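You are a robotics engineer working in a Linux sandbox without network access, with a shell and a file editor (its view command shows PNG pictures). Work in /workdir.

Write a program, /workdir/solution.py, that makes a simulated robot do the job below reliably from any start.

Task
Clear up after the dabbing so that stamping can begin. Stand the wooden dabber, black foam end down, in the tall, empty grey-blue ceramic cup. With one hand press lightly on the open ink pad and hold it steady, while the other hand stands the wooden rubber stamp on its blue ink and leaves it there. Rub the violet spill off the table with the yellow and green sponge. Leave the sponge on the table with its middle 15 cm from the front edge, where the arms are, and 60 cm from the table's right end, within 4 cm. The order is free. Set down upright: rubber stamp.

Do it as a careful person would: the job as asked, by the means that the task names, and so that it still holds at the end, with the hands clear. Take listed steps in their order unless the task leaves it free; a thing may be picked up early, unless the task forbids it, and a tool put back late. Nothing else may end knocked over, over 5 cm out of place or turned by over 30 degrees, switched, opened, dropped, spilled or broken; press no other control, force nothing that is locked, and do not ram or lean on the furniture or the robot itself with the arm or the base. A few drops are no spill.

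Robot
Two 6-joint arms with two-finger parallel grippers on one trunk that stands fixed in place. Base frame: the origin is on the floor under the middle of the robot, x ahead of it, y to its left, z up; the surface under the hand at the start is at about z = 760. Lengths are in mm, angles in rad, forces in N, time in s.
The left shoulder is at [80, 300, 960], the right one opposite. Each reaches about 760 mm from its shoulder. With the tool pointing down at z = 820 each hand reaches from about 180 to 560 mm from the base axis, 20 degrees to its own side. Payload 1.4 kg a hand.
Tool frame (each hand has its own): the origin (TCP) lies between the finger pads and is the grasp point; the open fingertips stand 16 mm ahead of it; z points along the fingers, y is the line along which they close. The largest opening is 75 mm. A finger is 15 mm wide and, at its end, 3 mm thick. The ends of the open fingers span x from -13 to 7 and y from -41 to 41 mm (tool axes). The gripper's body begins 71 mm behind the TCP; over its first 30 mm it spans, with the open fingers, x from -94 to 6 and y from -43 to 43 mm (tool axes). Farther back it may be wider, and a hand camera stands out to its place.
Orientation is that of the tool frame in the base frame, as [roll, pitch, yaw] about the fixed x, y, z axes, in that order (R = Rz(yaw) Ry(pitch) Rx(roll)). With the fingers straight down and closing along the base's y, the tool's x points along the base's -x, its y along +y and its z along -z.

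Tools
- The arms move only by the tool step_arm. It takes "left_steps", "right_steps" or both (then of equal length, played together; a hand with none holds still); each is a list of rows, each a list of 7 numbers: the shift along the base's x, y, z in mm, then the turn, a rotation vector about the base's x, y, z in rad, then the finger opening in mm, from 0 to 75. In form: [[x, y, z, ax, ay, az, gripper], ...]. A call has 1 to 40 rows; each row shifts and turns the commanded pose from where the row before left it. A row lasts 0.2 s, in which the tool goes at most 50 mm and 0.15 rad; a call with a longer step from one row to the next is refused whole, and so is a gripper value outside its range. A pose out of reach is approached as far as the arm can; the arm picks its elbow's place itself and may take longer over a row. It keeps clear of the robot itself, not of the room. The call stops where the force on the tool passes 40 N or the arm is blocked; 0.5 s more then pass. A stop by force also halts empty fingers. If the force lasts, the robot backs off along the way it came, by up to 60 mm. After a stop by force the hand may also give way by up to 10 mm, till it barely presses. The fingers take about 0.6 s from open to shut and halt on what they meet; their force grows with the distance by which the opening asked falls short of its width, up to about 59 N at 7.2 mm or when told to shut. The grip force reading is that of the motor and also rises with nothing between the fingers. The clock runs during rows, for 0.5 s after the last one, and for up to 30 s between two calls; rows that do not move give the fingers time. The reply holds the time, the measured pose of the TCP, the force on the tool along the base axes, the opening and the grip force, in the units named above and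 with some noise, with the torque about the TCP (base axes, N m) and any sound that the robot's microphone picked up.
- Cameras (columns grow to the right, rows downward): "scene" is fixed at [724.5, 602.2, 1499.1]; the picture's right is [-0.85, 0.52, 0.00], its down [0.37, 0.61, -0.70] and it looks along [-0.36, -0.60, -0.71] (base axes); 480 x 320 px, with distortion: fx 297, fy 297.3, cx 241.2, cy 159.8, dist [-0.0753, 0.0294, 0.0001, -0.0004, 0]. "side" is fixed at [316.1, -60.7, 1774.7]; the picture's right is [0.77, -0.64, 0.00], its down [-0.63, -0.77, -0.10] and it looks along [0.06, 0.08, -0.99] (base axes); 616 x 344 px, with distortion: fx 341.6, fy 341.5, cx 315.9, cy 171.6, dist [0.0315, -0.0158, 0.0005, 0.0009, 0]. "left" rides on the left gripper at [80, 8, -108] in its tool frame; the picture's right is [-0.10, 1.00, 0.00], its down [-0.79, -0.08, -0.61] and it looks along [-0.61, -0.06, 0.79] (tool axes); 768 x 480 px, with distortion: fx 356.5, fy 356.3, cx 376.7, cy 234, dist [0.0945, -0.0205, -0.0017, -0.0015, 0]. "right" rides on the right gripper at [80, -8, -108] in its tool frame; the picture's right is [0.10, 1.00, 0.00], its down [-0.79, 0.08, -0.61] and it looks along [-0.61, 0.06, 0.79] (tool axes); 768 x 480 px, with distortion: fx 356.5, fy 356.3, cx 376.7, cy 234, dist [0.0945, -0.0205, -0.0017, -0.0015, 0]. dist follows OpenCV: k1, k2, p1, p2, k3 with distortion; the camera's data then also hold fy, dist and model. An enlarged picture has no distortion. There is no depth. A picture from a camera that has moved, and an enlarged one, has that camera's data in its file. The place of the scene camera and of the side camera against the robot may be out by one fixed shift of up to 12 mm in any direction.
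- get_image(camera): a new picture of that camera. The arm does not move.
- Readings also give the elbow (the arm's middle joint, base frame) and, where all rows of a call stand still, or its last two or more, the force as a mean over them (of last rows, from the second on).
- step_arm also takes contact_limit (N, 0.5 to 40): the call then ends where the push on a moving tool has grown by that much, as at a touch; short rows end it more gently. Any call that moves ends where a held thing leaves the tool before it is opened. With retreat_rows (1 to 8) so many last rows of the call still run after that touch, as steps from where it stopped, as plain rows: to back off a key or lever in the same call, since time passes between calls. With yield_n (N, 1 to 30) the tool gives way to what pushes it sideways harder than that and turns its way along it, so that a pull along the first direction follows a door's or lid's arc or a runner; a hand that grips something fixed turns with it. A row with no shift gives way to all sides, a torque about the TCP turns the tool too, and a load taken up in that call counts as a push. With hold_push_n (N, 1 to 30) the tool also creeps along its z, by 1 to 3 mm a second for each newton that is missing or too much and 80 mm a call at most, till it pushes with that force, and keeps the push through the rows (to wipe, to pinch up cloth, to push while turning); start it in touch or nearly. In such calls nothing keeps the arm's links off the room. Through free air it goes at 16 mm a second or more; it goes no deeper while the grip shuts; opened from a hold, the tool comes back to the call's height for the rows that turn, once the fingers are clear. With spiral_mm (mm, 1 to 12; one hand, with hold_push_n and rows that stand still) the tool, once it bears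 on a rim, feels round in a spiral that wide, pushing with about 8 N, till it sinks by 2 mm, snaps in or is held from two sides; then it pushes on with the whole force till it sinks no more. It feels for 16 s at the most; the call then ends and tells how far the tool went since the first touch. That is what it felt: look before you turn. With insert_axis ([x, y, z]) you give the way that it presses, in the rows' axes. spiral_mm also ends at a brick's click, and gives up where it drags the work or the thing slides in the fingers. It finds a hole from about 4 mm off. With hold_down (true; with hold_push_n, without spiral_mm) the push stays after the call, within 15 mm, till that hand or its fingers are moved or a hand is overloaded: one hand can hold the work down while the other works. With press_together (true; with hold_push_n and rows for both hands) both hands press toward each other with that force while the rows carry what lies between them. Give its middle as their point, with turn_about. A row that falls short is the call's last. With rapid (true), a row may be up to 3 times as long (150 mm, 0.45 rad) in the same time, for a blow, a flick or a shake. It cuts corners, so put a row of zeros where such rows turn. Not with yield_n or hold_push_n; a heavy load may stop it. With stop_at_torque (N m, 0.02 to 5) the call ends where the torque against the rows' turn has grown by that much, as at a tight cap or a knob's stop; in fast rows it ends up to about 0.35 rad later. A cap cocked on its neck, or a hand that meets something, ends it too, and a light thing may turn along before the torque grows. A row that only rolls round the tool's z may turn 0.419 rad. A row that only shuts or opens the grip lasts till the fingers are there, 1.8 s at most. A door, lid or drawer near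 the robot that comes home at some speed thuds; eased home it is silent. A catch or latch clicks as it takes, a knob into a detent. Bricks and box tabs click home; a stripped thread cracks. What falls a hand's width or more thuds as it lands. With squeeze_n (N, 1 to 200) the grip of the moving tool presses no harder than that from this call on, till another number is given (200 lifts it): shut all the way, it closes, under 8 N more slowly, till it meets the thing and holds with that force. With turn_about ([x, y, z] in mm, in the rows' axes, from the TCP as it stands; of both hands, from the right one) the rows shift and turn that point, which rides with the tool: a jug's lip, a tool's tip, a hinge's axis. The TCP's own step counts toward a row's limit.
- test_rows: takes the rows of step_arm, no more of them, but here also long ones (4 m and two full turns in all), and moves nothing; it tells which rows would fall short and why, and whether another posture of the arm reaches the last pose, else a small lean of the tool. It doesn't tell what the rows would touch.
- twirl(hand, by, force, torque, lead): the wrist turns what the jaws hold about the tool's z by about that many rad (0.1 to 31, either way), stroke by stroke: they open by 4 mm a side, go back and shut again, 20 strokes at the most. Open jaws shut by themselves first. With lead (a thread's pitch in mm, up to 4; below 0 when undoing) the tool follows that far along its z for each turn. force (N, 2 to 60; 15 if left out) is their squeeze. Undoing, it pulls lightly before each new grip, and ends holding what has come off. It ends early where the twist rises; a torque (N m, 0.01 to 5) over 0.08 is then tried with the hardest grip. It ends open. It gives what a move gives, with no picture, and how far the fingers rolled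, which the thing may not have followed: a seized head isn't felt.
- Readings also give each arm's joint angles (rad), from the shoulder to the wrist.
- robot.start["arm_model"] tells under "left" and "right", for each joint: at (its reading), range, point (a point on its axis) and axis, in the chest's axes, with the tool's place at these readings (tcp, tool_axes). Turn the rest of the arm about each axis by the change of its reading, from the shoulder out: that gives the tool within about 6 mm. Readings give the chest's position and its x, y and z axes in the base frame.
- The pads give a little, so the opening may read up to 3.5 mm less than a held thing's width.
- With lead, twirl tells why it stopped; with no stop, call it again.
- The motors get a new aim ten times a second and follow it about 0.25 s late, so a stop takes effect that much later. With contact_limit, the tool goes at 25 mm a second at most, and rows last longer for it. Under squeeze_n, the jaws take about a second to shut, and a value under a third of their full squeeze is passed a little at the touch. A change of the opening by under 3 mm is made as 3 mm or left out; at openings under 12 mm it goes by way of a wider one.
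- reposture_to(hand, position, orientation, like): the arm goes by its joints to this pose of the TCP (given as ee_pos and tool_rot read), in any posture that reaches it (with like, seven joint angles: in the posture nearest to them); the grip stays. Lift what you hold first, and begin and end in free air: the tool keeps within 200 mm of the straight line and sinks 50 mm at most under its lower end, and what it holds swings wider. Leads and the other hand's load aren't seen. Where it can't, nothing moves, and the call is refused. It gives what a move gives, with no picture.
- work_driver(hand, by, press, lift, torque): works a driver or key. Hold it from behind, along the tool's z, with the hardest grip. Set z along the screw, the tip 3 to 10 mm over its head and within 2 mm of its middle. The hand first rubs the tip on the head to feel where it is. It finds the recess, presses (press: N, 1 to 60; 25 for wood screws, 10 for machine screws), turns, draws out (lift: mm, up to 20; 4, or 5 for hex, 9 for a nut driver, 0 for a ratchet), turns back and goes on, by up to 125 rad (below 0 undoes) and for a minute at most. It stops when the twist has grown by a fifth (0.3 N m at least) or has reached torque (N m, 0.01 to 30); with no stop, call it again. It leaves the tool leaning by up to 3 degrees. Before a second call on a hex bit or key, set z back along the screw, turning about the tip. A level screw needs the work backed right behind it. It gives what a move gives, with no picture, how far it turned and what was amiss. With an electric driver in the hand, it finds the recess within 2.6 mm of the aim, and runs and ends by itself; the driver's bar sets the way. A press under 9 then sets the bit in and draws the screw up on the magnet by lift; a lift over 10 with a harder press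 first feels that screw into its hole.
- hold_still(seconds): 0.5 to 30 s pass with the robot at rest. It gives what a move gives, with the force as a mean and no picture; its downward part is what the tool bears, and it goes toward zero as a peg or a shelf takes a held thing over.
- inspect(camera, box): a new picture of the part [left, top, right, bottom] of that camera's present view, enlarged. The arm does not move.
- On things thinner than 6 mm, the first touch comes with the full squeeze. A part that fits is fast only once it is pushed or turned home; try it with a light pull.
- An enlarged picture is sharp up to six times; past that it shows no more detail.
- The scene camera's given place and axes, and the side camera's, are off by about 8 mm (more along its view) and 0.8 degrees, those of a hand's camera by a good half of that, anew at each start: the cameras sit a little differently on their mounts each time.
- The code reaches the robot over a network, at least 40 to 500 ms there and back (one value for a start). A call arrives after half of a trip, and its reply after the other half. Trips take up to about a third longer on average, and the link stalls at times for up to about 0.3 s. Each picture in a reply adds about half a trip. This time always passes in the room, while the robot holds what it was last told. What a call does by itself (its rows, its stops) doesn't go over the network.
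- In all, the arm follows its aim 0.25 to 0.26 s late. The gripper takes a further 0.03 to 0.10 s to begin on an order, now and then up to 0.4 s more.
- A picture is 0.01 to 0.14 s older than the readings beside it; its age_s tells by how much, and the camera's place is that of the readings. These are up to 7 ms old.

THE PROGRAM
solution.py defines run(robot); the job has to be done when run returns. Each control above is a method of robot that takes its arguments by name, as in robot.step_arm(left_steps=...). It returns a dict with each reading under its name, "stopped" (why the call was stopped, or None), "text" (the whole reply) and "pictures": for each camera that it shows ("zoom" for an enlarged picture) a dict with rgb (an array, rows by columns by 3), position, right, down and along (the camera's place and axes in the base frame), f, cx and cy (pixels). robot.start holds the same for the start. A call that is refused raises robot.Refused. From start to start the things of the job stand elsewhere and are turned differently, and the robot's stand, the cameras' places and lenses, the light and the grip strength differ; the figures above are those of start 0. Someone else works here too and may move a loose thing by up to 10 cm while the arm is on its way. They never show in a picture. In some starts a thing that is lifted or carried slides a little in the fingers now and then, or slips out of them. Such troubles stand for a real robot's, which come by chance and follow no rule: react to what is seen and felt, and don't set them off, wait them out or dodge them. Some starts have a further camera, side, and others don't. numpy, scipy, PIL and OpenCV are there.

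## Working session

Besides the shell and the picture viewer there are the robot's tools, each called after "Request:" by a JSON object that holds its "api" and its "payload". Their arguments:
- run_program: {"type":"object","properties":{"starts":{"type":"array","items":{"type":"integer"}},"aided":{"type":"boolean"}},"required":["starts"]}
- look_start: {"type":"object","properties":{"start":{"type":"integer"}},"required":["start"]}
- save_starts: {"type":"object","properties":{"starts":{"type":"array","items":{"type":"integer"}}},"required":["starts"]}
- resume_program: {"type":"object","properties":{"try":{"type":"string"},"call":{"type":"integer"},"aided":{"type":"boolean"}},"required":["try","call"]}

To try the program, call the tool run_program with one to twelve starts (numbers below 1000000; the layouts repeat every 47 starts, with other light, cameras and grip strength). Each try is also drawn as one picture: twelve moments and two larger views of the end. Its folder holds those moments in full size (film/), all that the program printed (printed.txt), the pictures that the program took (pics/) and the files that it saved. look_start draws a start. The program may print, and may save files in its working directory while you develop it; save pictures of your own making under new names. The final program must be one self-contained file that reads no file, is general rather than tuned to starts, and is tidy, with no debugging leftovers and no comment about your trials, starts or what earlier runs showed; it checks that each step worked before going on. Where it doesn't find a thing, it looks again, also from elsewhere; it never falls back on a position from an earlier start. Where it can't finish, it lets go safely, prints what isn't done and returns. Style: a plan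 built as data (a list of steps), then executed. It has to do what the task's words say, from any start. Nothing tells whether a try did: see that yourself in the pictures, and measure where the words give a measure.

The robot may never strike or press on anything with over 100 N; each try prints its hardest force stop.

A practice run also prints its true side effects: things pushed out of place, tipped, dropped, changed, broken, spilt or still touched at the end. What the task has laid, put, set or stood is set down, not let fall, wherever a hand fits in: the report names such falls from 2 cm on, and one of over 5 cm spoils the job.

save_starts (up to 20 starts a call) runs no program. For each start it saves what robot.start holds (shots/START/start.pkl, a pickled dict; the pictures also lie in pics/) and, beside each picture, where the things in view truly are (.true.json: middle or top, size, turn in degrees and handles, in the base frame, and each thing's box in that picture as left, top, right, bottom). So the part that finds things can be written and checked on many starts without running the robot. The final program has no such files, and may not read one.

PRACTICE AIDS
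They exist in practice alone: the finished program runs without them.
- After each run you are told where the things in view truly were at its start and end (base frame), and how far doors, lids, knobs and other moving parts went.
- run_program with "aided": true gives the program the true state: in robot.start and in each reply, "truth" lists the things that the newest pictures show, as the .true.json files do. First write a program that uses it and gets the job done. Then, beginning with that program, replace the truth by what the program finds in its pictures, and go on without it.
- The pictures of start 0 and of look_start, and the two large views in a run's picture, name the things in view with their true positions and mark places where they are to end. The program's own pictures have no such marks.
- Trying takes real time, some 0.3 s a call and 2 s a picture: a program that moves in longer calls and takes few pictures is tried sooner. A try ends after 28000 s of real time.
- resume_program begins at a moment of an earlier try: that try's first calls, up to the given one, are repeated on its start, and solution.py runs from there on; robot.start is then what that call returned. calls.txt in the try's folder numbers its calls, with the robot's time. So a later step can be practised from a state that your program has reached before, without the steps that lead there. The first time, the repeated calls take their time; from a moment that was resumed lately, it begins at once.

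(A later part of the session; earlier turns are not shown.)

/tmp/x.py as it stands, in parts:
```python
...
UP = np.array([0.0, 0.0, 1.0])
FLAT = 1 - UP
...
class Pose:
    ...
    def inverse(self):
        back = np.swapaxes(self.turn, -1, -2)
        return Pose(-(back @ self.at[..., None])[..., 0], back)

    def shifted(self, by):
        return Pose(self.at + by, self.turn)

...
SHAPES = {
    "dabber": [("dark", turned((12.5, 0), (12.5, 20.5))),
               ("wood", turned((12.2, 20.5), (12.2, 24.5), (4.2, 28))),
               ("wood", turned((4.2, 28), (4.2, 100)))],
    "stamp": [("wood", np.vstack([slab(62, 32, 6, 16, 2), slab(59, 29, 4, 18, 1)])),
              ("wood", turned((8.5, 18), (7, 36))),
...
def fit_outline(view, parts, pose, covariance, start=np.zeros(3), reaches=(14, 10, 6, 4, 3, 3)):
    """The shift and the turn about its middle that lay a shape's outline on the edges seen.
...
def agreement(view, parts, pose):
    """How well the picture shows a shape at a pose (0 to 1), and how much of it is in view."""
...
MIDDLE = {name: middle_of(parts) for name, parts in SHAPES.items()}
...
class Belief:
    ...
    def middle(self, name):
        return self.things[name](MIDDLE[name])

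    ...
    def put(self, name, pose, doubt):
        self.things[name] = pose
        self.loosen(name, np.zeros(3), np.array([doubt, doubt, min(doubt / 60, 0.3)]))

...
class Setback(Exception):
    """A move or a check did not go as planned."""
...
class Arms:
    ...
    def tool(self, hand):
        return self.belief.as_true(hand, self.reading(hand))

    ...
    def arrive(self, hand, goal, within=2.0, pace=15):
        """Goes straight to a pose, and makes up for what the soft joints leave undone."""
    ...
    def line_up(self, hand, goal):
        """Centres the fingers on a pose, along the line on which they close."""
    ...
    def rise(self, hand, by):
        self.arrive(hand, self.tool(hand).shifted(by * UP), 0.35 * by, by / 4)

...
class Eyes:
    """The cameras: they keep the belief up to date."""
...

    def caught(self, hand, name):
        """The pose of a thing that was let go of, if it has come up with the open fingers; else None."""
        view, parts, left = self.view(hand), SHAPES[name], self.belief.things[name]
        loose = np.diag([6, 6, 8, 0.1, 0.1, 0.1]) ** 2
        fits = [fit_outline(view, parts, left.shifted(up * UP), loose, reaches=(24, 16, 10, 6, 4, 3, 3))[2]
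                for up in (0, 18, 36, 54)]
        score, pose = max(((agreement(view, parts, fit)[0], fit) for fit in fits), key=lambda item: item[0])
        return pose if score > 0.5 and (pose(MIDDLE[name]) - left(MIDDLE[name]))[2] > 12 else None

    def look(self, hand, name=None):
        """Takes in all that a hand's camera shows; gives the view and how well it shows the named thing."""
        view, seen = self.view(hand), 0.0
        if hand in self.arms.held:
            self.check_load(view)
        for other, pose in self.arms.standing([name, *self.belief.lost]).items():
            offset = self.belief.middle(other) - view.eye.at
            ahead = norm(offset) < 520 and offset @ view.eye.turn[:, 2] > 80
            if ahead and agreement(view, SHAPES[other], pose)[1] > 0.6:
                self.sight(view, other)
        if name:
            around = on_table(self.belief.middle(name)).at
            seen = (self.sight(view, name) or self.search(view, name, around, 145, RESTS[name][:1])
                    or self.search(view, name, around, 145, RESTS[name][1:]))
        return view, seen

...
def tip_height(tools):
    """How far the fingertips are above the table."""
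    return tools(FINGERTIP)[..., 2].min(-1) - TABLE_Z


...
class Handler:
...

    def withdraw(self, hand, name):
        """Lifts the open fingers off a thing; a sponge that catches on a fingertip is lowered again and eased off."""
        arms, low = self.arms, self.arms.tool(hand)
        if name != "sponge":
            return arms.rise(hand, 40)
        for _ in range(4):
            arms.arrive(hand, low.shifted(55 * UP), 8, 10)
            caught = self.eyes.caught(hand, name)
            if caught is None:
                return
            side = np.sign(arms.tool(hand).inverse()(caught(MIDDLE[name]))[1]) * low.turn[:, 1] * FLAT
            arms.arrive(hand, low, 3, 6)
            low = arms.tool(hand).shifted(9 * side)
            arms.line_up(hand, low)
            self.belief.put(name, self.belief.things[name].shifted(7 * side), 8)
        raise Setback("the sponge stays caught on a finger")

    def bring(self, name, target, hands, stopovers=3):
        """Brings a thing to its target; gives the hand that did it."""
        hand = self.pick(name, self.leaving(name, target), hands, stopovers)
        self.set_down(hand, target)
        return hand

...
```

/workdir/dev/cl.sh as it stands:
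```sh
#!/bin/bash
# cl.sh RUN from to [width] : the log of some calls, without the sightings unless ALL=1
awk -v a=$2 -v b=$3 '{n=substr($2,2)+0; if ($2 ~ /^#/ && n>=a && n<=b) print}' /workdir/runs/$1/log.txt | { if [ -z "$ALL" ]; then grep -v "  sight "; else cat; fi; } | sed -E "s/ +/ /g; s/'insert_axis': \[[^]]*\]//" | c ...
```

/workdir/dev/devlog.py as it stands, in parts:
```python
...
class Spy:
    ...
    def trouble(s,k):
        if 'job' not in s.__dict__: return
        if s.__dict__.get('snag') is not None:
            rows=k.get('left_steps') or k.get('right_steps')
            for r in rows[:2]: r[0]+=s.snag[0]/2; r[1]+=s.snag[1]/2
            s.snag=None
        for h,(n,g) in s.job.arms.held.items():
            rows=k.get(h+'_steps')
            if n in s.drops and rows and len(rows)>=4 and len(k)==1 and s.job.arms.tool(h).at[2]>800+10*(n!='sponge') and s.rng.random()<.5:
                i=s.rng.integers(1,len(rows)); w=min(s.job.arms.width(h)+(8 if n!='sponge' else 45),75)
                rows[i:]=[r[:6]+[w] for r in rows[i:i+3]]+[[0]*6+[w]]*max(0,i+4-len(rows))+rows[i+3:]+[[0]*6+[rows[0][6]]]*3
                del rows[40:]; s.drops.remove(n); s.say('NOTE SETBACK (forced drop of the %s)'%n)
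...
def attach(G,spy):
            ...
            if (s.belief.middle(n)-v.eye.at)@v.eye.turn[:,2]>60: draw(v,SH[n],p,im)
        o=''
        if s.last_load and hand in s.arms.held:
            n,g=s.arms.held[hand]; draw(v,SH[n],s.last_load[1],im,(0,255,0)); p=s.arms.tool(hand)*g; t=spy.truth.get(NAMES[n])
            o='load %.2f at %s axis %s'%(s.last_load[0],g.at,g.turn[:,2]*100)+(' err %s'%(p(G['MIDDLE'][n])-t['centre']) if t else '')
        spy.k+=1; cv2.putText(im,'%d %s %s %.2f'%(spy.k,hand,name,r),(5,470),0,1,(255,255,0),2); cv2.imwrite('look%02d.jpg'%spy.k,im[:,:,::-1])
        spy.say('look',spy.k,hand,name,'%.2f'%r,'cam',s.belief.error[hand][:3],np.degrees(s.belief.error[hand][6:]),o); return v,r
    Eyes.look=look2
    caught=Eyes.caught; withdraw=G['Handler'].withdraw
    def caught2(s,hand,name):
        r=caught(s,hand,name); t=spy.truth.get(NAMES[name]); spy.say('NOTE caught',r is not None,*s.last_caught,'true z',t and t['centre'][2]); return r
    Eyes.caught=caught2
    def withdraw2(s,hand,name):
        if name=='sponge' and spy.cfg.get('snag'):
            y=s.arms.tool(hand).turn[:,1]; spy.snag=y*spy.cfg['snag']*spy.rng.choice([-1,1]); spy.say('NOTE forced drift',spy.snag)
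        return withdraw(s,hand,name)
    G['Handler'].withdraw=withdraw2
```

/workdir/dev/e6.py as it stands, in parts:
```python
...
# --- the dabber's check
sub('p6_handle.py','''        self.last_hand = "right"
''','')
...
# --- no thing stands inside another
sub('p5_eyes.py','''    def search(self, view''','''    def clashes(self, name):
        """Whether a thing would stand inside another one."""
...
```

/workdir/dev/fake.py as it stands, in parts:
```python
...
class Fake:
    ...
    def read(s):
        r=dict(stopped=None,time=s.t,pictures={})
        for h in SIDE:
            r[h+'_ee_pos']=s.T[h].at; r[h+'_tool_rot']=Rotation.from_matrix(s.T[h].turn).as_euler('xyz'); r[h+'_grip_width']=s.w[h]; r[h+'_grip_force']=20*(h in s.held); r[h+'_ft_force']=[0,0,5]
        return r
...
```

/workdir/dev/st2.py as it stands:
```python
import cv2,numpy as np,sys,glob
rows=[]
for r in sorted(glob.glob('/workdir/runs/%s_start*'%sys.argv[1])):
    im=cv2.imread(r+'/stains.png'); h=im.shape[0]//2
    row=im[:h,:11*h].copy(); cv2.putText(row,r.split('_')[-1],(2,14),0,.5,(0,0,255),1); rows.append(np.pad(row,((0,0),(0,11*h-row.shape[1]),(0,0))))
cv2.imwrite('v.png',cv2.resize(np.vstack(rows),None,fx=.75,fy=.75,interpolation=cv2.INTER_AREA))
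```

```bash
cd /workdir/runs; for d in 046_*; do echo == $d; grep -E "caught|forced|moved|SETBACK" $d/log.txt | cut -c1-170; done; grep -B12 -m1 SETBACK 046_start300071/log.txt | cut -c1-220
```

```text
== 046_start300048
  61.1 #39 NOTE moved sponge [ 1.  0. -2.] to [ 497. -263.  776.] tilt None
  61.1 #39 NOTE forced drift [-0.1 11.   0. ]
  63.2 #40 NOTE moved sponge [-1.  2.  0.] to [ 496. -261.  776.] tilt None
  64.6 #42 NOTE caught False 1.0 [ 4.8  1.1 -0.6] [ 1.2  2.2 78.5] true z 776.0
== 046_start300071
  55.0 #39 NOTE forced drift [  2.9 -10.6   0. ]
  57.0 #40 NOTE moved sponge [-1.  2. 10.] to [ 434. -245.  786.] tilt None
  58.1 #41 NOTE moved sponge [4. 7. 7.] to [ 438. -238.  793.] tilt None
  58.1 #42 NOTE caught True 0.9741179943084717 [ 4.8  9.6 15.9] [-1.9 -4.6 71.5] true z 793.0
  61.4 #43 NOTE moved sponge [  8.  -1. -17.] to [ 447. -239.  776.] tilt None
  66.8 #48 NOTE moved sponge [-1. 13.  0.] to [ 446. -226.  776.] tilt None
  68.0 #49 NOTE moved sponge [-1.  2.  0.] to [ 445. -224.  776.] tilt None
  70.9 #51 NOTE moved sponge [-2. -3.  9.] to [ 443. -227.  785.] tilt None
  72.1 #52 NOTE moved sponge [5. 4. 8.] to [ 448. -223.  793.] tilt None
  72.1 #53 NOTE caught True 0.9647725820541382 [15.9 17.6 15.9] [-3.3  0.2 72.2] true z 793.0
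  75.4 #54 NOTE moved sponge [  9.  -2. -17.] to [ 458. -225.  776.] tilt None
  82.7 #61 NOTE moved sponge [ 2. 19.  0.] to [ 459. -206.  776.] tilt None
  86.0 #64 NOTE caught False 1.0 [27.5 25.5 -0.6] [-4.5  5.4 71.7] true z 776.0
 109.5 #76 NOTE moved sponge [5. 1. 2.] to [ 463. -205.  778.] tilt None
 122.1 #85 NOTE forced drift [-2.9 10.6  0. ]
 124.1 #86 NOTE moved sponge [ 1.  3. 14.] to [ 448. -242.  790.] tilt None
 125.3 #87 NOTE moved sponge [ 8. -9.  5.] to [ 456. -251.  795.] tilt None
 125.3 #88 NOTE caught True 0.8830828666687012 [21.2 -5.5 17.4] [ 2.2  2.2 71.9] true z 795.0
 128.6 #89 NOTE moved sponge [ 11. -10. -17.] to [ 468. -261.  778.] tilt None
 130.2 #90 NOTE moved sponge [ 1. -3.  1.] to [ 469. -264.  779.] tilt None
 131.7 #91 NOTE moved sponge [ 1. -3.  2.] to [ 470. -267.  781.] tilt None
 134.8 #93 NOTE SETBACK Setback('the right hand does not get to its place')
 136.6 #94 NOTE moved sponge [-37.  10.  -2.] to [ 432. -256.  778.] tilt None
 138.4 #95 NOTE moved sponge [ 0.  2. -2.] to [ 432. -254.  776.] tilt None
== 046_start300073
  53.2 #42 NOTE forced drift [ -0. -11.  -0.]
  55.0 #43 NOTE moved sponge [-2. -6.  0.] to [ 542. -267.  776.] tilt None
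  56.3 #45 NOTE caught False 0.9966368675231934 [-1.  -3.4  0.8] [-2.5 -2.8 76.8] true z 776.0
== 046_start300075
  37.5 #29 NOTE moved sponge [2. 1. 1.] to [ 442. -192.  777.] tilt None
  52.5 #39 NOTE moved sponge [ 0.  0. -2.] to [ 443. -256.  776.] tilt None
  52.5 #39 NOTE forced drift [ 0. 11. -0.]
  54.3 #40 NOTE moved sponge [-2.  3.  0.] to [ 441. -253.  776.] tilt None
  55.5 #42 NOTE caught False 0.9953266978263855 [-0.2  2.2  0.6] [-2.2  3.1 80.8] true z 776.0
== 046_start300076
  50.5 #41 NOTE moved sponge [ 1.  0. -2.] to [ 487. -202.  776.] tilt None
  50.5 #41 NOTE forced drift [  2.8 -10.6  -0. ]
  52.3 #42 NOTE moved sponge [-1. -5.  0.] to [ 486. -207.  776.] tilt None
  53.5 #44 NOTE caught False 1.0 [-2.  -2.1 -0.2] [ 0.9 -2.7 71.7] true z 776.0
== 046_start300077
  41.9 #40 NOTE moved sponge [ 0.  0. -2.] to [ 490. -309.  776.] tilt None
  41.9 #40 NOTE forced drift [  0. -11.  -0.]
  43.6 #41 NOTE moved sponge [-2. -6.  0.] to [ 488. -315.  776.] tilt None
  44.8 #43 NOTE caught False 0.9984514117240906 [-1.  -4.3  0.7] [ 0.  -1.8 84.2] true z 776.0
 124.1 #86   r 6 [-2.6 10.6 56.8] -> [ 433.8 -237.9  820. ] F [-0.7  0.  -2.2] w 74.9 0.1   
 125.3 #87 NOTE moved sponge [ 8. -9.  5.] to [ 456. -251.  795.] tilt None
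 125.3 #87   r 2 [ 7.8 -9.7  7.3] -> [ 440.4 -245.8  826.6] F [-0.3  1.1 -3.4] w 74.9 0.0   
 125.3 #88 NOTE caught True 0.8830828666687012 [21.2 -5.5 17.4] [ 2.2  2.2 71.9] true z 795.0
 128.6 #89 NOTE moved sponge [ 11. -10. -17.] to [ 468. -261.  778.] tilt None
 128.6 #89   r 10 [  0.8  -1.8 -56.1] -> [ 454.1 -248.1  788.8] F [-0.6 -0.6  5.4] w 74.9 0.1   
 130.2 #90 NOTE moved sponge [ 1. -3.  1.] to [ 469. -264.  779.] tilt None
 130.2 #90   r 4 [-12.9   0.5 -18.3] -> [ 455.4 -250.8  779.9] F [-1.7 -0.2  6.7] w 74.9 0.1   
 131.7 #91 NOTE moved sponge [ 1. -3.  2.] to [ 470. -267.  781.] tilt None
 131.7 #91   r 4 [-14.2   3.2  -9.4] -> [ 455.6 -251.1  777.6] F [-2.4 -0.3 10. ] w 74.9 0.0   
 133.4 #92   r 4 [-14.4   3.5  -7.1] -> [ 454.3 -251.2  775.8] F [-2.9 -1.4 11.4] w 74.9 0.1   
 134.8 #93   r 3 [-13.1   3.6  -5.3] -> [ 453.3 -249.5  775.3] F [-1.  -1.3 13.5] w 74.9 0.1   
 134.8 #93 NOTE SETBACK Setback('the right hand does not get to its place')
```

```bash
cd /workdir/dev; ./cl.sh 046_start300071 34 65 200; ./cl.sh 046_start300071 82 96 200; ls ../runs/046_start300071/pics | tail -50 | grep -v json | tr '\n' ' '
```

```text
 46.0 #34 look 9 right None 0.00 cam [-0.3 0.2 -0.2] [ 0.7 -1. 1.2 -2.2 -1.8 1.6] load 0.41 at [ 3.7 0. 23. ] axis [-25.7 -0. -96.6] err [1.8 0.2 2.9]
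 47.6 #35 r 1 [-3.7 2. -5.1] -> [ 430.9 -247.8 822.8] F [ 5.1 -0.1 -1.2] w 25.5 16.7 
 49.1 #36 r 3 [ -0.6 -0.8 -27.4] -> [ 433.2 -247.8 802.9] F [ 0.4 -0.6 1.8] w 25.5 17.0 
 50.0 #37 r 1 [-2.9 -0.8 -7.5] -> [ 429.4 -249. 795.6] F [ 0.3 -0.5 1.3] w 25.5 16.0 
 53.4 #38 r 13 [0. 0. 0.] -> [ 430.9 -248.8 782.3] F [-1.6 0.3 4.1] w 25.5 17.5 {'hold_push_n': 2.2, } 
 55.0 #39 r 4 [0. 0. 0.] -> [ 429.8 -248.7 775.4] F [0.9 0.5 1.9] w 74.9 0.0 
 55.0 #39 NOTE forced drift [ 2.9 -10.6 0. ]
 57.0 #40 NOTE moved sponge [-1. 2. 10.] to [ 434. -245. 786.] tilt None
 57.0 #40 r 6 [ 3. -10.6 55.5] -> [ 426.1 -259.6 821.6] F [-0.7 1.1 -2.9] w 74.9 0.0 
 58.1 #41 NOTE moved sponge [4. 7. 7.] to [ 438. -238. 793.] tilt None
 58.1 #41 r 2 [ 3.8 10.9 9.3] -> [ 430.7 -252.6 830.1] F [ 2.1 -0.6 -1.5] w 74.9 0.0 
 58.1 #42 NOTE caught True 0.9741179943084717 [ 4.8 9.6 15.9] [-1.9 -4.6 71.5] true z 793.0
 61.4 #43 NOTE moved sponge [ 8. -1. -17.] to [ 447. -239. 776.] tilt None
 61.4 #43 r 10 [ -0.9 3.9 -54.7] -> [ 436.5 -245.5 787.9] F [-0.1 -0.5 2.4] w 74.9 0.1 
 62.8 #44 r 3 [ -6.7 -3.2 -12.5] -> [ 428.8 -247.4 774.5] F [-0.9 -0.5 3.1] w 74.9 0.0 
 63.8 #45 r 1 [-2.4 8.6 -0. ] -> [ 428.2 -245.7 774.9] F [-0.2 -3.7 4.5] w 74.9 0.0 
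 64.8 #46 r 1 [-1.9 6.8 -0. ] -> [ 428.1 -244.9 775.7] F [ 2. -3.4 3.7] w 74.5 0.1 
 65.8 #47 r 1 [-1.7 6. -0. ] -> [ 427.8 -244.4 776.5] F [ 3.4 -4.2 3.6] w 74.5 0.1 
 66.8 #48 NOTE moved sponge [-1. 13. 0.] to [ 446. -226. 776.] tilt None
 66.8 #48 r 1 [-1.5 5.5 0. ] -> [ 424.6 -226.2 776.2] F [ 1.8 -1.4 2.2] w 74.9 0.2 
 68.0 #49 NOTE moved sponge [-1. 2. 0.] to [ 445. -224. 776.] tilt None
 68.0 #49 r 2 [ 3.4 -12.2 0. ] -> [ 424.5 -231.2 774.6] F [0.7 0.7 2.1] w 74.9 0.0 
 69.0 #50 r 1 [ 2.1 -7.6 0. ] -> [ 425.1 -233.9 774.6] F [-3.1 2.6 2.8] w 74.9 0.1 
 70.9 #51 NOTE moved sponge [-2. -3. 9.] to [ 443. -227. 785.] tilt None
 70.9 #51 r 6 [ 1.5 -4.9 55.5] -> [ 421.8 -244.2 818.9] F [ 3.9 -0.4 -2.3] w 74.9 0.1 
 72.1 #52 NOTE moved sponge [5. 4. 8.] to [ 448. -223. 793.] tilt None
 72.1 #52 r 2 [ 4.8 5.4 11.2] -> [ 427.5 -241.1 830.8] F [ 4.8 0.3 -1.3] w 74.9 0.1 
 72.1 #53 NOTE caught True 0.9647725820541382 [15.9 17.6 15.9] [-3.3 0.2 72.2] true z 793.0
 75.4 #54 NOTE moved sponge [ 9. -2. -17.] to [ 458. -225. 776.] tilt None
 75.4 #54 r 10 [ -1.1 2.3 -56.3] -> [ 432.3 -238.3 785.6] F [ 0.8 -0.4 3.2] w 74.9 0.1 
 76.8 #55 r 3 [ -5.9 -0.5 -11.1] -> [ 426.5 -239.8 774.5] F [-4.6 -1.1 2.8] w 74.9 0.2 
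 77.8 #56 r 1 [-2.4 8.6 -0. ] -> [ 426. -238.1 775.1] F [ 2.5 -3.1 4.4] w 74.9 0.1 
 78.8 #57 r 1 [-1.9 6.9 -0. ] -> [ 425.6 -237. 775.9] F [ 3.6 -3.5 4.2] w 74.5 0.0 
 79.8 #58 r 1 [-1.6 5.7 -0. ] -> [ 425.1 -236.5 776.3] F [ 0.7 -6.3 6.6] w 74.5 0.1 
 80.8 #59 r 1 [-1.4 5.1 -0. ] -> [ 425. -236. 777.2] F [ 0.8 -5.7 5.5] w 74.5 0.1 
 81.8 #60 r 1 [-1.3 4.5 -0. ] -> [ 424.6 -234.5 777.8] F [ 4. -4.5 -0.4] w 74.5 0.2 
 82.7 #61 NOTE moved sponge [ 2. 19. 0.] to [ 459. -206. 776.] tilt None
 82.7 #61 r 1 [-0.8 3. -0. ] -> [ 419.1 -208.6 775.4] F [ 3.4 -1.8 1.6] w 74.9 0.0 
 84.7 #62 r 6 [ 5.1 -22.6 54.7] -> [ 416.1 -228.1 818. ] F [-0.1 0.8 -2.3] w 74.9 0.1 
 86.0 #63 r 2 [ 8.1 -3.1 12.1] -> [ 424.4 -229.3 830.3] F [ 3.2 1.9 -3.5] w 74.9 0.1 
 86.0 #64 NOTE caught False 1.0 [27.5 25.5 -0.6] [-4.5 5.4 71.7] true z 776.0
 89.6 #65 r 11 [-12.2 25.7 33.4] -> [ 412.7 -206.8 861.7] F [ 0.1 -0.5 -2.6] w 74.9 0.1 
 116.2 #82 r 3 [ 0.2 -0.2 -26.8] -> [ 444.3 -247.9 799.7] F [-1.6 -0.1 2.6] w 25.9 15.0 
 117.1 #83 r 1 [-3.1 0.7 -6.6] -> [ 440.7 -247.9 792.4] F [-2. 0.1 1.4] w 25.9 14.9 
 120.5 #84 r 13 [0. 0. 0.] -> [ 444.7 -247.6 776.4] F [-1.7 -0.3 4.7] w 25.9 15.2 {'hold_push_n': 2.2, } 
 122.1 #85 r 4 [0. 0. 0.] -> [ 441.3 -247.6 770.5] F [ 0.8 -0.1 0.9] w 74.9 0.1 
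 122.1 #85 NOTE forced drift [-2.9 10.6 0. ]
 124.1 #86 NOTE moved sponge [ 1. 3. 14.] to [ 448. -242. 790.] tilt None
 124.1 #86 r 6 [-2.6 10.6 56.8] -> [ 433.8 -237.9 820. ] F [-0.7 0. -2.2] w 74.9 0.1 
 125.3 #87 NOTE moved sponge [ 8. -9. 5.] to [ 456. -251. 795.] tilt None
 125.3 #87 r 2 [ 7.8 -9.7 7.3] -> [ 440.4 -245.8 826.6] F [-0.3 1.1 -3.4] w 74.9 0.0 
 125.3 #88 NOTE caught True 0.8830828666687012 [21.2 -5.5 17.4] [ 2.2 2.2 71.9] true z 795.0
 128.6 #89 NOTE moved sponge [ 11. -10. -17.] to [ 468. -261. 778.] tilt None
 128.6 #89 r 10 [ 0.8 -1.8 -56.1] -> [ 454.1 -248.1 788.8] F [-0.6 -0.6 5.4] w 74.9 0.1 
 130.2 #90 NOTE moved sponge [ 1. -3. 1.] to [ 469. -264. 779.] tilt None
 130.2 #90 r 4 [-12.9 0.5 -18.3] -> [ 455.4 -250.8 779.9] F [-1.7 -0.2 6.7] w 74.9 0.1 
 131.7 #91 NOTE moved sponge [ 1. -3. 2.] to [ 470. -267. 781.] tilt None
 131.7 #91 r 4 [-14.2 3.2 -9.4] -> [ 455.6 -251.1 777.6] F [-2.4 -0.3 10. ] w 74.9 0.0 
 133.4 #92 r 4 [-14.4 3.5 -7.1] -> [ 454.3 -251.2 775.8] F [-2.9 -1.4 11.4] w 74.9 0.1 
 134.8 #93 r 3 [-13.1 3.6 -5.3] -> [ 453.3 -249.5 775.3] F [-1. -1.3 13.5] w 74.9 0.1 
 134.8 #93 NOTE SETBACK Setback('the right hand does not get to its place')
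 136.6 #94 NOTE moved sponge [-37. 10. -2.] to [ 432. -256. 778.] tilt None
 136.6 #94 r 5 [ 0.2 0. 51.7] -> [ 412.7 -242.2 795.1] F [ 1.1 -0.7 0.5] w 74.9 0.0 
 138.4 #95 NOTE moved sponge [ 0. 2. -2.] to [ 432. -254. 776.] tilt None
 138.4 #95 r 5 [40.8 -7.3 31.9] -> [ 428.7 -245.7 814.7] F [-2.9 0.6 -2.5] w 74.9 0.1 
 139.7 #96 r 3 [24.8 -3.8 12.3] -> [ 451.7 -248. 826.2] F [-1.1 0.4 -2.6] w 74.9 0.1 
014_right.png 015_scene.png 016_side.png 017_scene.png 018_side.png 020_right.png 023_right.png 027_right.png 029_right.png 031_right.png 037_right.png 040_right.png 049_right.png 063_right.png 076_right.png 078_right.png 081_right.png 085_right.png 088_right.png 094_right.png 096_right.png 106_right.png 118_scene.png 119_side.png 121_right.png 
```

```bash
cd /workdir/dev; python3 - <<'EOF'
def sub(f,a,b):
    s=open(f).read(); assert s.count(a)==1,(f,a,s.count(a)); open(f,'w').write(s.replace(a,b))
s=open('p6_handle.py').read()
i=s.index('    def withdraw('); j=s.index('    def bring(')
s=s[:i]+'''    def withdraw(self, hand, name):
        """Lifts the open fingers off a thing.

        The sponge's top edge catches on a fingertip that brushes it. So the fingers are centred just below that
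        edge, and if the sponge comes up with them all the same, it is lowered again.
        """
        arms, centre, aside = self.arms, self.arms.tool(hand), None
        if name != "sponge":
            return arms.rise(hand, 40)
        for _ in range(5):
            arms.arrive(hand, centre.shifted((18 - tip_height(centre)) * UP), 6, 6)
            arms.line_up(hand, centre if aside is None else arms.tool(hand).shifted(aside))
            arms.arrive(hand, arms.tool(hand).shifted(50 * UP), 10, 10)
            shift, centre = self.eyes.carried_along(hand, name), arms.tool(hand)
            if shift[2] < 10:
                return
            self.belief.put(name, self.belief.things[name].shifted(shift * FLAT), 8)
            aside = 8 * np.sign(centre.inverse()(self.belief.middle(name) + shift[2] * UP)[1]) * centre.turn[:, 1]
        raise Setback("the sponge stays caught on a finger")

'''+s[j:]
open('p6_handle.py','w').write(s)
s=open('p5_eyes.py').read()
i=s.index('    def caught('); j=s.index('    def look(')
s=s[:i]+'''    def carried_along(self, hand, name):
        """How far a thing that was let go of is seen to have come along with the rising fingers."""
        view, parts, left = self.view(hand), SHAPES[name], self.belief.things[name]
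        loose = np.diag([6, 6, 8, 0.1, 0.1, 0.1]) ** 2
        fits = [fit_outline(view, parts, left.shifted(up * UP), loose, reaches=(24, 16, 10, 6, 4, 3, 3))[2]
                for up in (0, 18, 36, 54)]
        score, pose = max(((agreement(view, parts, fit)[0], fit) for fit in fits), key=lambda item: item[0])
        self.last_caught = score, pose(MIDDLE[name]) - left(MIDDLE[name]), self.arms.tool(hand).at - left.at
        return (pose(MIDDLE[name]) - left(MIDDLE[name])) * (score > 0.5)

'''+s[j:]
open('p5_eyes.py','w').write(s)
sub('devlog.py','caught=Eyes.caught;','caught=Eyes.carried_along;')
sub('devlog.py','Eyes.caught=caught2','Eyes.carried_along=caught2')
sub('devlog.py',"'NOTE caught',r is not None,","'NOTE caught',r[2]>=10,")
# force the drift in the second stage, where it does harm
sub('devlog.py','''        if s.__dict__.get('snag') is not None:
            rows=k.get('left_steps') or k.get('right_steps')
''','''        rows=k.get('left_steps') or k.get('right_steps')
        if s.__dict__.get('snag') is not None and sum(r[2] for r in rows)>s.cfg.get('snagrise',40):
            rows.insert(0,[0]*6+rows[0][6:]); rows.insert(0,[0]*6+rows[0][6:])
''')
EOF
echo "dict(snag=13,plan=['LOOK','CORNER','SPONGE'])" > cfg.txt; python3 build.py /tmp/x.py
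```

```text
2087 lines; longer than 120: []
```

Request:
{"api": "run_program", "payload": {"starts": [300075,300071,300071,300072,300074,300078], "aided": true}}

```text
start 300075: the program ran to its end; ended at 66 s after 55 calls; force stops 0; side effects: none; picture: runs/047_start300075/film.png
truly, at the start (base frame, mm): varnish dabber middle [422.0, 251.0, 810.0], turned -128.0 degrees; brush pot middle [626.0, -92.0, 807.0], turned -6.0 degrees; rubber stamp middle [579.0, 226.0, 799.0], turned -101.0 degrees; ink pad middle [498.0, 101.0, 768.0], turned 72.0 degrees; ink pad top [533.0, 90.0, 774.0], turned 72.0 degrees; sponge middle [440.0, -193.0, 776.0]; craft table top [688.0, -50.0, 760.0], turned -90.0 degrees; yellow wide brush middle [660.0, 409.0, 765.0], turned 3.0 degrees; turntable plate middle [700.0, 280.0, 801.0], turned to -0.0 degrees (shut 0.0, open 360.0); paint rag middle [637.0, -466.0, 761.0], its own corners [[556.0, -399.0, 761.0], [575.0, -546.0, 763.0], [717.0, -531.0, 767.0], [704.0, -386.0, 762.0]], 100% lying open; paint palette middle [694.0, -247.0, 765.0], turned -89.0 degrees; painting turntable middle [700.0, 280.0, 776.0], turned -90.0 degrees; old silver disc middle [640.0, 530.0, 761.0], turned -78.0 degrees; yellow wide brush bristles middle [753.0, 414.0, 766.0], turned to 0.3 degrees (shut 0.0, open 65.0); rinse jar middle [770.0, -415.0, 805.0], turned -90.0 degrees; half-painted disc middle [746.0, -69.0, 761.0], turned 12.0 degrees
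truly, at the end (base frame, mm): varnish dabber middle [422.0, 251.0, 810.0], turned -128.0 degrees; brush pot middle [626.0, -92.0, 807.0], turned -6.0 degrees; rubber stamp middle [579.0, 226.0, 799.0], turned -101.0 degrees; ink pad middle [498.0, 101.0, 768.0], turned 72.0 degrees; ink pad top [533.0, 90.0, 774.0], turned 72.0 degrees; sponge middle [449.0, -259.0, 776.0]; craft table top [688.0, -50.0, 760.0], turned -90.0 degrees; paint rag middle [637.0, -466.0, 761.0], its own corners [[556.0, -399.0, 761.0], [575.0, -546.0, 763.0], [717.0, -531.0, 767.0], [704.0, -386.0, 762.0]], 100% lying open
truly, parts that move: turntable plate turns from 0 (shut) to 360 (open) degrees: -0 at the start, -0 to -0 on the way, -0 at the end; yellow wide brush bristles turns from 0 (shut) to 65 (open) degrees: 0.3 at the start, 0.3 to 0.3 on the way, 0.3 at the end; brown flat brush bristles turns from 0 (shut) to 65 (open) degrees: 0.2 at the start, 0.2 to 0.2 on the way, 0.2 at the end

start 300071: the program ran to its end; ended at 84 s after 55 calls; force stops 0; side effects: none; picture: runs/047_start300071/film.png
truly, at the start (base frame, mm): varnish dabber middle [443.0, 26.0, 810.0], turned 26.0 degrees; brush pot middle [507.0, -84.0, 807.0], turned 160.0 degrees; rubber stamp middle [418.0, 167.0, 799.0], turned -119.0 degrees; ink pad middle [634.0, 105.0, 768.0], turned 32.0 degrees; ink pad top [653.0, 74.0, 774.0], turned 32.0 degrees; sponge middle [488.0, -270.0, 776.0]; craft table top [688.0, -50.0, 760.0], turned -90.0 degrees; yellow wide brush middle [660.0, 409.0, 765.0], turned 3.0 degrees; turntable plate middle [700.0, 280.0, 801.0], turned to -0.0 degrees (shut 0.0, open 360.0); paint rag middle [637.0, -466.0, 761.0], its own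 corners [[556.0, -399.0, 761.0], [575.0, -546.0, 763.0], [717.0, -531.0, 767.0], [704.0, -386.0, 762.0]], 100% lying open; painting turntable middle [700.0, 280.0, 776.0], turned -90.0 degrees; paint palette middle [694.0, -247.0, 765.0], turned -89.0 degrees; old silver disc middle [640.0, 530.0, 761.0], turned -78.0 degrees; yellow wide brush bristles middle [753.0, 414.0, 766.0], turned to 0.3 degrees (shut 0.0, open 65.0); rinse jar middle [770.0, -415.0, 805.0], turned -90.0 degrees; half-painted disc middle [746.0, -69.0, 761.0], turned 12.0 degrees
truly, at the end (base frame, mm): varnish dabber middle [443.0, 26.0, 810.0], turned 26.0 degrees; brush pot middle [507.0, -84.0, 807.0], turned 160.0 degrees; rubber stamp middle [418.0, 167.0, 799.0], turned -119.0 degrees; ink pad middle [634.0, 105.0, 768.0], turned 32.0 degrees; ink pad top [653.0, 74.0, 774.0], turned 32.0 degrees; sponge middle [441.0, -248.0, 776.0]; craft table top [688.0, -50.0, 760.0], turned -90.0 degrees
truly, parts that move: turntable plate turns from 0 (shut) to 360 (open) degrees: -0 at the start, -0 to -0 on the way, -0 at the end; yellow wide brush bristles turns from 0 (shut) to 65 (open) degrees: 0.3 at the start, 0.3 to 0.3 on the way, 0.3 at the end; brown flat brush bristles turns from 0 (shut) to 65 (open) degrees: 0.2 at the start, 0.2 to 0.2 on the way, 0.2 at the end

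start 300072: the program ran to its end; ended at 98 s after 55 calls; force stops 0; side effects: none; picture: runs/047_start300072/film.png
truly, at the start (base frame, mm): varnish dabber middle [440.0, 173.0, 810.0], turned 179.0 degrees; brush pot middle [561.0, -53.0, 807.0], turned 156.0 degrees; rubber stamp middle [610.0, 324.0, 799.0], turned 52.0 degrees; ink pad middle [677.0, 98.0, 768.0], turned 138.0 degrees; ink pad top [701.0, 125.0, 774.0], turned 138.0 degrees; sponge middle [459.0, -186.0, 776.0]; craft table top [738.0, -50.0, 760.0], turned -90.0 degrees; yellow wide brush middle [710.0, 409.0, 765.0], turned 3.0 degrees; paint rag middle [687.0, -466.0, 761.0], its own corners [[606.0, -399.0, 761.0], [625.0, -546.0, 763.0], [767.0, -531.0, 767.0], [754.0, -386.0, 762.0]], 100% lying open; turntable plate middle [750.0, 280.0, 801.0], turned to -0.0 degrees (shut 0.0, open 360.0); painting turntable middle [750.0, 280.0, 776.0], turned -90.0 degrees; paint palette middle [744.0, -247.0, 765.0], turned -89.0 degrees; old silver disc middle [690.0, 530.0, 761.0], turned -78.0 degrees; yellow wide brush bristles middle [803.0, 414.0, 766.0], turned to 0.3 degrees (shut 0.0, open 65.0); rinse jar middle [820.0, -415.0, 805.0], turned -90.0 degrees
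truly, at the end (base frame, mm): varnish dabber middle [440.0, 173.0, 810.0], turned 179.0 degrees; brush pot middle [561.0, -53.0, 807.0], turned 156.0 degrees; rubber stamp middle [610.0, 324.0, 799.0], turned 52.0 degrees; ink pad middle [677.0, 98.0, 768.0], turned 138.0 degrees; ink pad top [701.0, 125.0, 774.0], turned 138.0 degrees; sponge middle [495.0, -247.0, 776.0]; craft table top [738.0, -50.0, 760.0], turned -90.0 degrees
truly, parts that move: turntable plate turns from 0 (shut) to 360 (open) degrees: -0 at the start, -0 to -0 on the way, -0 at the end; yellow wide brush bristles turns from 0 (shut) to 65 (open) degrees: 0.3 at the start, 0.3 to 0.3 on the way, 0.3 at the end; brown flat brush bristles turns from 0 (shut) to 65 (open) degrees: 0.2 at the start, 0.2 to 0.2 on the way, 0.2 at the end; blue round brush bristles turns from 0 (shut) to 65 (open) degrees: 0.3 at the start, 0.3 to 0.3 on the way, 0.3 at the end

start 300074: the program ran to its end; ended at 64 s after 54 calls; force stops 0; side effects: none; picture: runs/047_start300074/film.png
truly, at the start (base frame, mm): varnish dabber middle [387.0, 148.0, 810.0], turned 89.0 degrees; brush pot middle [656.0, -23.0, 807.0], turned -49.0 degrees; rubber stamp middle [462.0, 370.0, 799.0], turned 23.0 degrees; ink pad middle [560.0, 182.0, 768.0], turned 173.0 degrees; ink pad top [565.0, 218.0, 774.0], turned 173.0 degrees; sponge middle [460.0, -257.0, 776.0]; craft table top [738.0, -50.0, 760.0], turned -90.0 degrees; paint rag middle [687.0, -466.0, 761.0], its own corners [[606.0, -399.0, 761.0], [625.0, -546.0, 763.0], [767.0, -531.0, 767.0], [754.0, -386.0, 762.0]], 100% lying open; yellow wide brush middle [710.0, 409.0, 765.0], turned 3.0 degrees; turntable plate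 middle [750.0, 280.0, 801.0], turned to -0.0 degrees (shut 0.0, open 360.0); paint palette middle [744.0, -247.0, 765.0], turned -89.0 degrees; painting turntable middle [750.0, 280.0, 776.0], turned -90.0 degrees; old silver disc middle [690.0, 530.0, 761.0], turned -78.0 degrees; rinse jar middle [820.0, -415.0, 805.0], turned -90.0 degrees
truly, at the end (base frame, mm): varnish dabber middle [387.0, 148.0, 810.0], turned 89.0 degrees; brush pot middle [656.0, -23.0, 807.0], turned -49.0 degrees; rubber stamp middle [462.0, 370.0, 799.0], turned 23.0 degrees; ink pad middle [560.0, 182.0, 768.0], turned 173.0 degrees; ink pad top [565.0, 218.0, 774.0], turned 173.0 degrees; sponge middle [499.0, -263.0, 776.0]; craft table top [738.0, -50.0, 760.0], turned -90.0 degrees
truly, parts that move: turntable plate turns from 0 (shut) to 360 (open) degrees: -0 at the start, -0 to -0 on the way, -0 at the end; brown flat brush bristles turns from 0 (shut) to 65 (open) degrees: 0.2 at the start, 0.2 to 0.2 on the way, 0.2 at the end

start 300078: the program ran to its end; ended at 64 s after 49 calls; force stops 0; side effects: none; picture: runs/047_start300078/film.png
truly, at the start (base frame, mm): varnish dabber middle [353.0, -3.0, 810.0], turned -45.0 degrees; brush pot middle [585.0, -49.0, 807.0], turned -62.0 degrees; rubber stamp middle [409.0, 316.0, 799.0], turned -160.0 degrees; ink pad middle [433.0, 131.0, 768.0], turned 64.0 degrees; ink pad top [466.0, 115.0, 774.0], turned 64.0 degrees; sponge middle [467.0, -218.0, 776.0]; craft table top [688.0, -100.0, 760.0], turned -90.0 degrees; yellow wide brush middle [660.0, 359.0, 765.0], turned 3.0 degrees; paint palette middle [694.0, -297.0, 765.0], turned -89.0 degrees; turntable plate middle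 [700.0, 230.0, 801.0], turned to -0.0 degrees (shut 0.0, open 360.0); old silver disc middle [640.0, 480.0, 761.0], turned -78.0 degrees; painting turntable middle [700.0, 230.0, 776.0], turned -90.0 degrees; paint rag middle [637.0, -516.0, 761.0], its own corners [[556.0, -449.0, 761.0], [575.0, -596.0, 763.0], [717.0, -581.0, 767.0], [704.0, -436.0, 762.0]], 100% lying open; yellow wide brush bristles middle [753.0, 364.0, 766.0], turned to 0.3 degrees (shut 0.0, open 65.0); half-painted disc middle [746.0, -119.0, 761.0], turned 12.0 degrees; rinse jar middle [770.0, -465.0, 805.0], turned -90.0 degrees
truly, at the end (base frame, mm): varnish dabber middle [353.0, -3.0, 810.0], turned -45.0 degrees; brush pot middle [585.0, -49.0, 807.0], turned -62.0 degrees; rubber stamp middle [409.0, 316.0, 799.0], turned -160.0 degrees; ink pad middle [433.0, 131.0, 768.0], turned 64.0 degrees; ink pad top [466.0, 115.0, 774.0], turned 64.0 degrees; sponge middle [437.0, -300.0, 776.0]; craft table top [688.0, -100.0, 760.0], turned -90.0 degrees
truly, parts that move: turntable plate turns from 0 (shut) to 360 (open) degrees: -0 at the start, -0 to -0 on the way, -0 at the end; yellow wide brush bristles turns from 0 (shut) to 65 (open) degrees: 0.3 at the start, 0.3 to 0.3 on the way, 0.3 at the end; brown flat brush bristles turns from 0 (shut) to 65 (open) degrees: 0.2 at the start, 0.2 to 0.2 on the way, 0.2 at the end
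```

```bash
cd /workdir/runs; for d in 047_*; do echo == $d; awk '/forced drift/{p=1} p' $d/log.txt | grep -vE "sight|look " | head -14 | cut -c1-130; done
```

```text
== 047_start300071
  62.1 #41 NOTE forced drift [  0. -13.   0.]
  63.7 #42   r 4 [ 0.   0.  18.5] -> [ 423.8 -251.9  782.3] F [-0.7  0.3 -2.4] w 74.5 0.1   
  65.0 #43   r 3 [ 5.8  0.4 10.8] -> [ 428.9 -251.5  794.2] F [ 0.5 -0.9 -2.4] w 74.5 0.0   
  67.4 #44 NOTE moved sponge [ 2. -8. 39.] to [ 437. -258.  815.] tilt None
  67.4 #44   r 8 [  0.  -13.   50.6] -> [ 431.1 -264.7  844.4] F [ 1.5  1.  -2.8] w 74.5 0.1   
  68.6 #45 NOTE moved sponge [-1.  9.  1.] to [ 436. -249.  816.] tilt None
  68.6 #45   r 2 [-2.2 13.2  0.4] -> [ 428.6 -253.9  844.8] F [ 0.1 -0.3 -2.1] w 74.5 0.1   
  68.6 #46 NOTE caught True 0.9985517263412476 [ 2.2  1.7 39.2] [-3.7 -3.2 85.9] true z 817.0
  71.7 #47 NOTE moved sponge [  7.   2. -39.] to [ 443. -247.  778.] tilt None
  71.7 #47   r 9 [ -0.   -0.  -51.7] -> [ 434.9 -252.7  805. ] F [0.9 0.2 1. ] w 74.5 0.1   
  73.0 #48 NOTE moved sponge [-2. -1. -2.] to [ 441. -248.  776.] tilt None
  73.0 #48   r 3 [ -6.3  -1.2 -11.9] -> [ 428.7 -253.2  793.6] F [-0.3 -1.   2. ] w 74.5 0.0   
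  74.0 #49   r 1 [-0.   7.9  0. ] -> [ 425.1 -245.1  791.2] F [-1.7 -1.2  1.4] w 74.5 0.0   
  76.0 #50   r 6 [ 0.   0.  50.6] -> [ 421.7 -244.9  831.8] F [-1.5  0.3 -2. ] w 74.5 0.1   
== 047_start300072
  72.4 #41 NOTE forced drift [-3.3 12.6  0.1]
  74.2 #42   r 3 [ 0.   0.  17.9] -> [ 482.  -244.6  780.6] F [ 2.7  0.1 -2.8] w 75.0 0.0   
  75.8 #43   r 3 [ 5.4 -0.1 12.9] -> [ 488.2 -245.1  794.3] F [-3.4 -0.6 -1.3] w 75.0 0.0   
  78.4 #44 NOTE moved sponge [ 1.  2. 36.] to [ 492. -240.  812.] tilt None
  78.4 #44   r 8 [-3.3 12.6 50.2] -> [ 485.  -233.5  844.1] F [ 0.2 -0.6 -2.7] w 75.0 0.0   
  79.8 #45 NOTE moved sponge [ 2. -8.  2.] to [ 494. -248.  814.] tilt None
  79.8 #45   r 2 [  3.2 -11.6   0.4] -> [ 487.5 -243.6  846. ] F [-3.9 -0.1 -2.4] w 75.0 0.1   
  79.8 #46 NOTE caught True 1.0 [ 5.4 -5.9 38.5] [-0.1  0.8 87.1] true z 815.0
  83.5 #47 NOTE moved sponge [  4.   2. -33.] to [ 498. -246.  782.] tilt None
  83.5 #47   r 9 [ -0.   -0.  -52.5] -> [ 493.4 -243.7  806.3] F [-0.1  0.5  1.7] w 75.0 0.2   
  85.1 #48 NOTE moved sponge [-3. -1. -6.] to [ 495. -247.  776.] tilt None
  85.1 #48   r 3 [ -5.9   0.1 -12.8] -> [ 490.3 -243.9  795.1] F [ 0.7 -0.6  1.5] w 75.0 0.2   
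  86.3 #49   r 1 [ 2.  -7.7 -0. ] -> [ 490.6 -251.3  793.4] F [-2.2 -0.1  1.1] w 75.0 0.0   
  88.4 #50   r 6 [ 0.   0.  50.2] -> [ 485.2 -252.4  830.8] F [-0.2  0.7 -1.4] w 75.0 0.1   
== 047_start300074
  43.8 #39 NOTE forced drift [ 0. 13.  0.]
  45.0 #40   r 3 [-0.1 -0.  18. ] -> [ 483.1 -260.4  783.6] F [-0.8  0.2 -3.9] w 75.0 0.0   
  46.3 #41   r 3 [ 8.3  0.5 15.1] -> [ 493.  -258.6  800.9] F [ 2.5  0.3 -2.1] w 75.0 0.0   
  47.1 #42   r 1 [ 0.  -1.4 -0. ] -> [ 493.3 -259.5  801.1] F [ 2.  -0.1 -2.2] w 75.0 0.1   
  49.2 #43 NOTE moved sponge [ 2. -1. 33.] to [ 496. -260.  809.] tilt None
  49.2 #43   r 7 [-0.4 13.  49.9] -> [ 493.4 -248.7  850. ] F [-0.6 -0.6 -3. ] w 75.0 0.0   
  50.2 #44 NOTE moved sponge [ 1. -5.  4.] to [ 497. -265.  813.] tilt None
  50.2 #44   r 2 [ -0.5 -10.8   1. ] -> [ 494.8 -256.9  853.2] F [ 7.   0.3 -1.6] w 75.0 0.1   
  50.2 #45 NOTE caught True 1.0 [ 5.3 -7.4 37.2] [ 1.9  2.4 89.3] true z 813.0
  53.2 #46 NOTE moved sponge [  4.   3. -34.] to [ 501. -263.  779.] tilt None
  53.2 #46   r 10 [  0.4   0.  -54.4] -> [ 498.9 -257.5  810.5] F [-3.2  0.3  2.4] w 75.0 0.0   
  54.5 #47 NOTE moved sponge [-3.  0. -2.] to [ 498. -263.  777.] tilt None
  54.5 #47   r 3 [ -3.7   0.6 -11.7] -> [ 494.9 -257.8  800.2] F [-4.9 -0.4  2. ] w 75.0 0.1   
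  55.3 #48   r 1 [ 0.  -8.1  0. ] -> [ 495.  -264.7  799.7] F [-5.1 -0.1  1.6] w 75.0 0.0   
== 047_start300075
  48.3 #40 NOTE forced drift [ 0.1 13.  -0. ]
  49.3 #41   r 2 [-0.  -0.   7.5] -> [ 440.3 -255.1  786.9] F [-3.6 -0.7  0.6] w 74.5 0.0   
  50.5 #42   r 2 [ 1.2 -0.3 10.1] -> [ 436.5 -256.8  789.4] F [ 5.3  1.7 -2.9] w 74.5 0.0   
  51.5 #43   r 2 [5.  1.4 7.6] -> [ 443.4 -255.4  798.5] F [ 4.9  0.6 -1.7] w 74.5 0.1   
  53.5 #44 NOTE moved sponge [ 3.  1. 34.] to [ 446. -255.  810.] tilt None
  53.5 #44   r 7 [-0.1 13.  49.8] -> [ 443.  -244.2  846.8] F [ 2.2 -0.5 -2.4] w 74.5 0.1   
  54.5 #45 NOTE moved sponge [ 1. -7.  4.] to [ 447. -262.  814.] tilt None
  54.5 #45   r 2 [  0.2 -11.2   1.5] -> [ 444.8 -253.5  850. ] F [2.9 1.2 0. ] w 74.5 0.0   
  54.5 #46 NOTE caught True 0.9990783929824829 [ 5.5 -6.7 37. ] [ 2.5  2.4 88. ] true z 813.0
  57.2 #47 NOTE moved sponge [  4.   5. -35.] to [ 451. -258.  778.] tilt None
  57.2 #47   r 9 [  0.2   0.  -53. ] -> [ 449.3 -253.4  806.1] F [0.7 0.  1.8] w 74.5 0.1   
  58.2 #48 NOTE moved sponge [-2. -1. -2.] to [ 449. -259.  776.] tilt None
  58.2 #48   r 2 [-4.3 -0.1 -9.1] -> [ 446.2 -253.   798.5] F [ 0.4 -0.7  2.6] w 74.5 0.3   
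  59.1 #49   r 1 [-0.1 -8.  -0. ] -> [ 444. -261.  797.] F [1.1 0.6 1. ] w 74.5 0.0   
== 047_start300078
  52.5 #41 NOTE forced drift [-0.  13.  -0.1]
  53.7 #42   r 3 [-0.   0.  15.3] -> [ 429.8 -313.6  785. ] F [ 1.4 -0.1 -2.6] w 74.7 0.0   
  54.9 #43   r 3 [ 7.6 -0.4 11.8] -> [ 438.6 -314.   797.2] F [-0.2 -0.5 -1.9] w 74.7 0.0   
  56.9 #44 NOTE moved sponge [-4. 14.  0.] to [ 437. -300.  776.] tilt None
  56.9 #44   r 7 [-0.1 13.  49.5] -> [ 439.5 -301.6  847.2] F [-0.3  0.2 -2.2] w 74.7 0.2   
  57.9 #45   r 2 [ -0.9 -12.4  -0.5] -> [ 439.5 -311.8  848.2] F [ 3.   0.1 -1.9] w 74.7 0.0   
  57.9 #46 NOTE caught False 1.0 [-2.7 11.3  1.4] [ 0.2  2.  86.6] true z 776.0
  60.9 #47   r 10 [-13.8  31.4  26.9] -> [ 428.4 -282.2  876.9] F [-2.2 -1.8 -2. ] w 74.7 0.0   
  60.9 #48 NOTE sponge [-1.2 11.5 16. ] [ 437.8 -316.3  760. ] 7.638900387700141
  64.0 #49   r 11 [-166.8  -47.1   90.2] -> [ 262.8 -328.9  970.3] F [-1.  -0.5 -0.3] w 74.7 0.1   
```

```bash
cd /workdir/dev; echo "dict()" > cfg.txt; mkdir -p bak/b27 && cp p*_*.py bak/b27/; python3 st2.py 044
```

```text
(no output)
```

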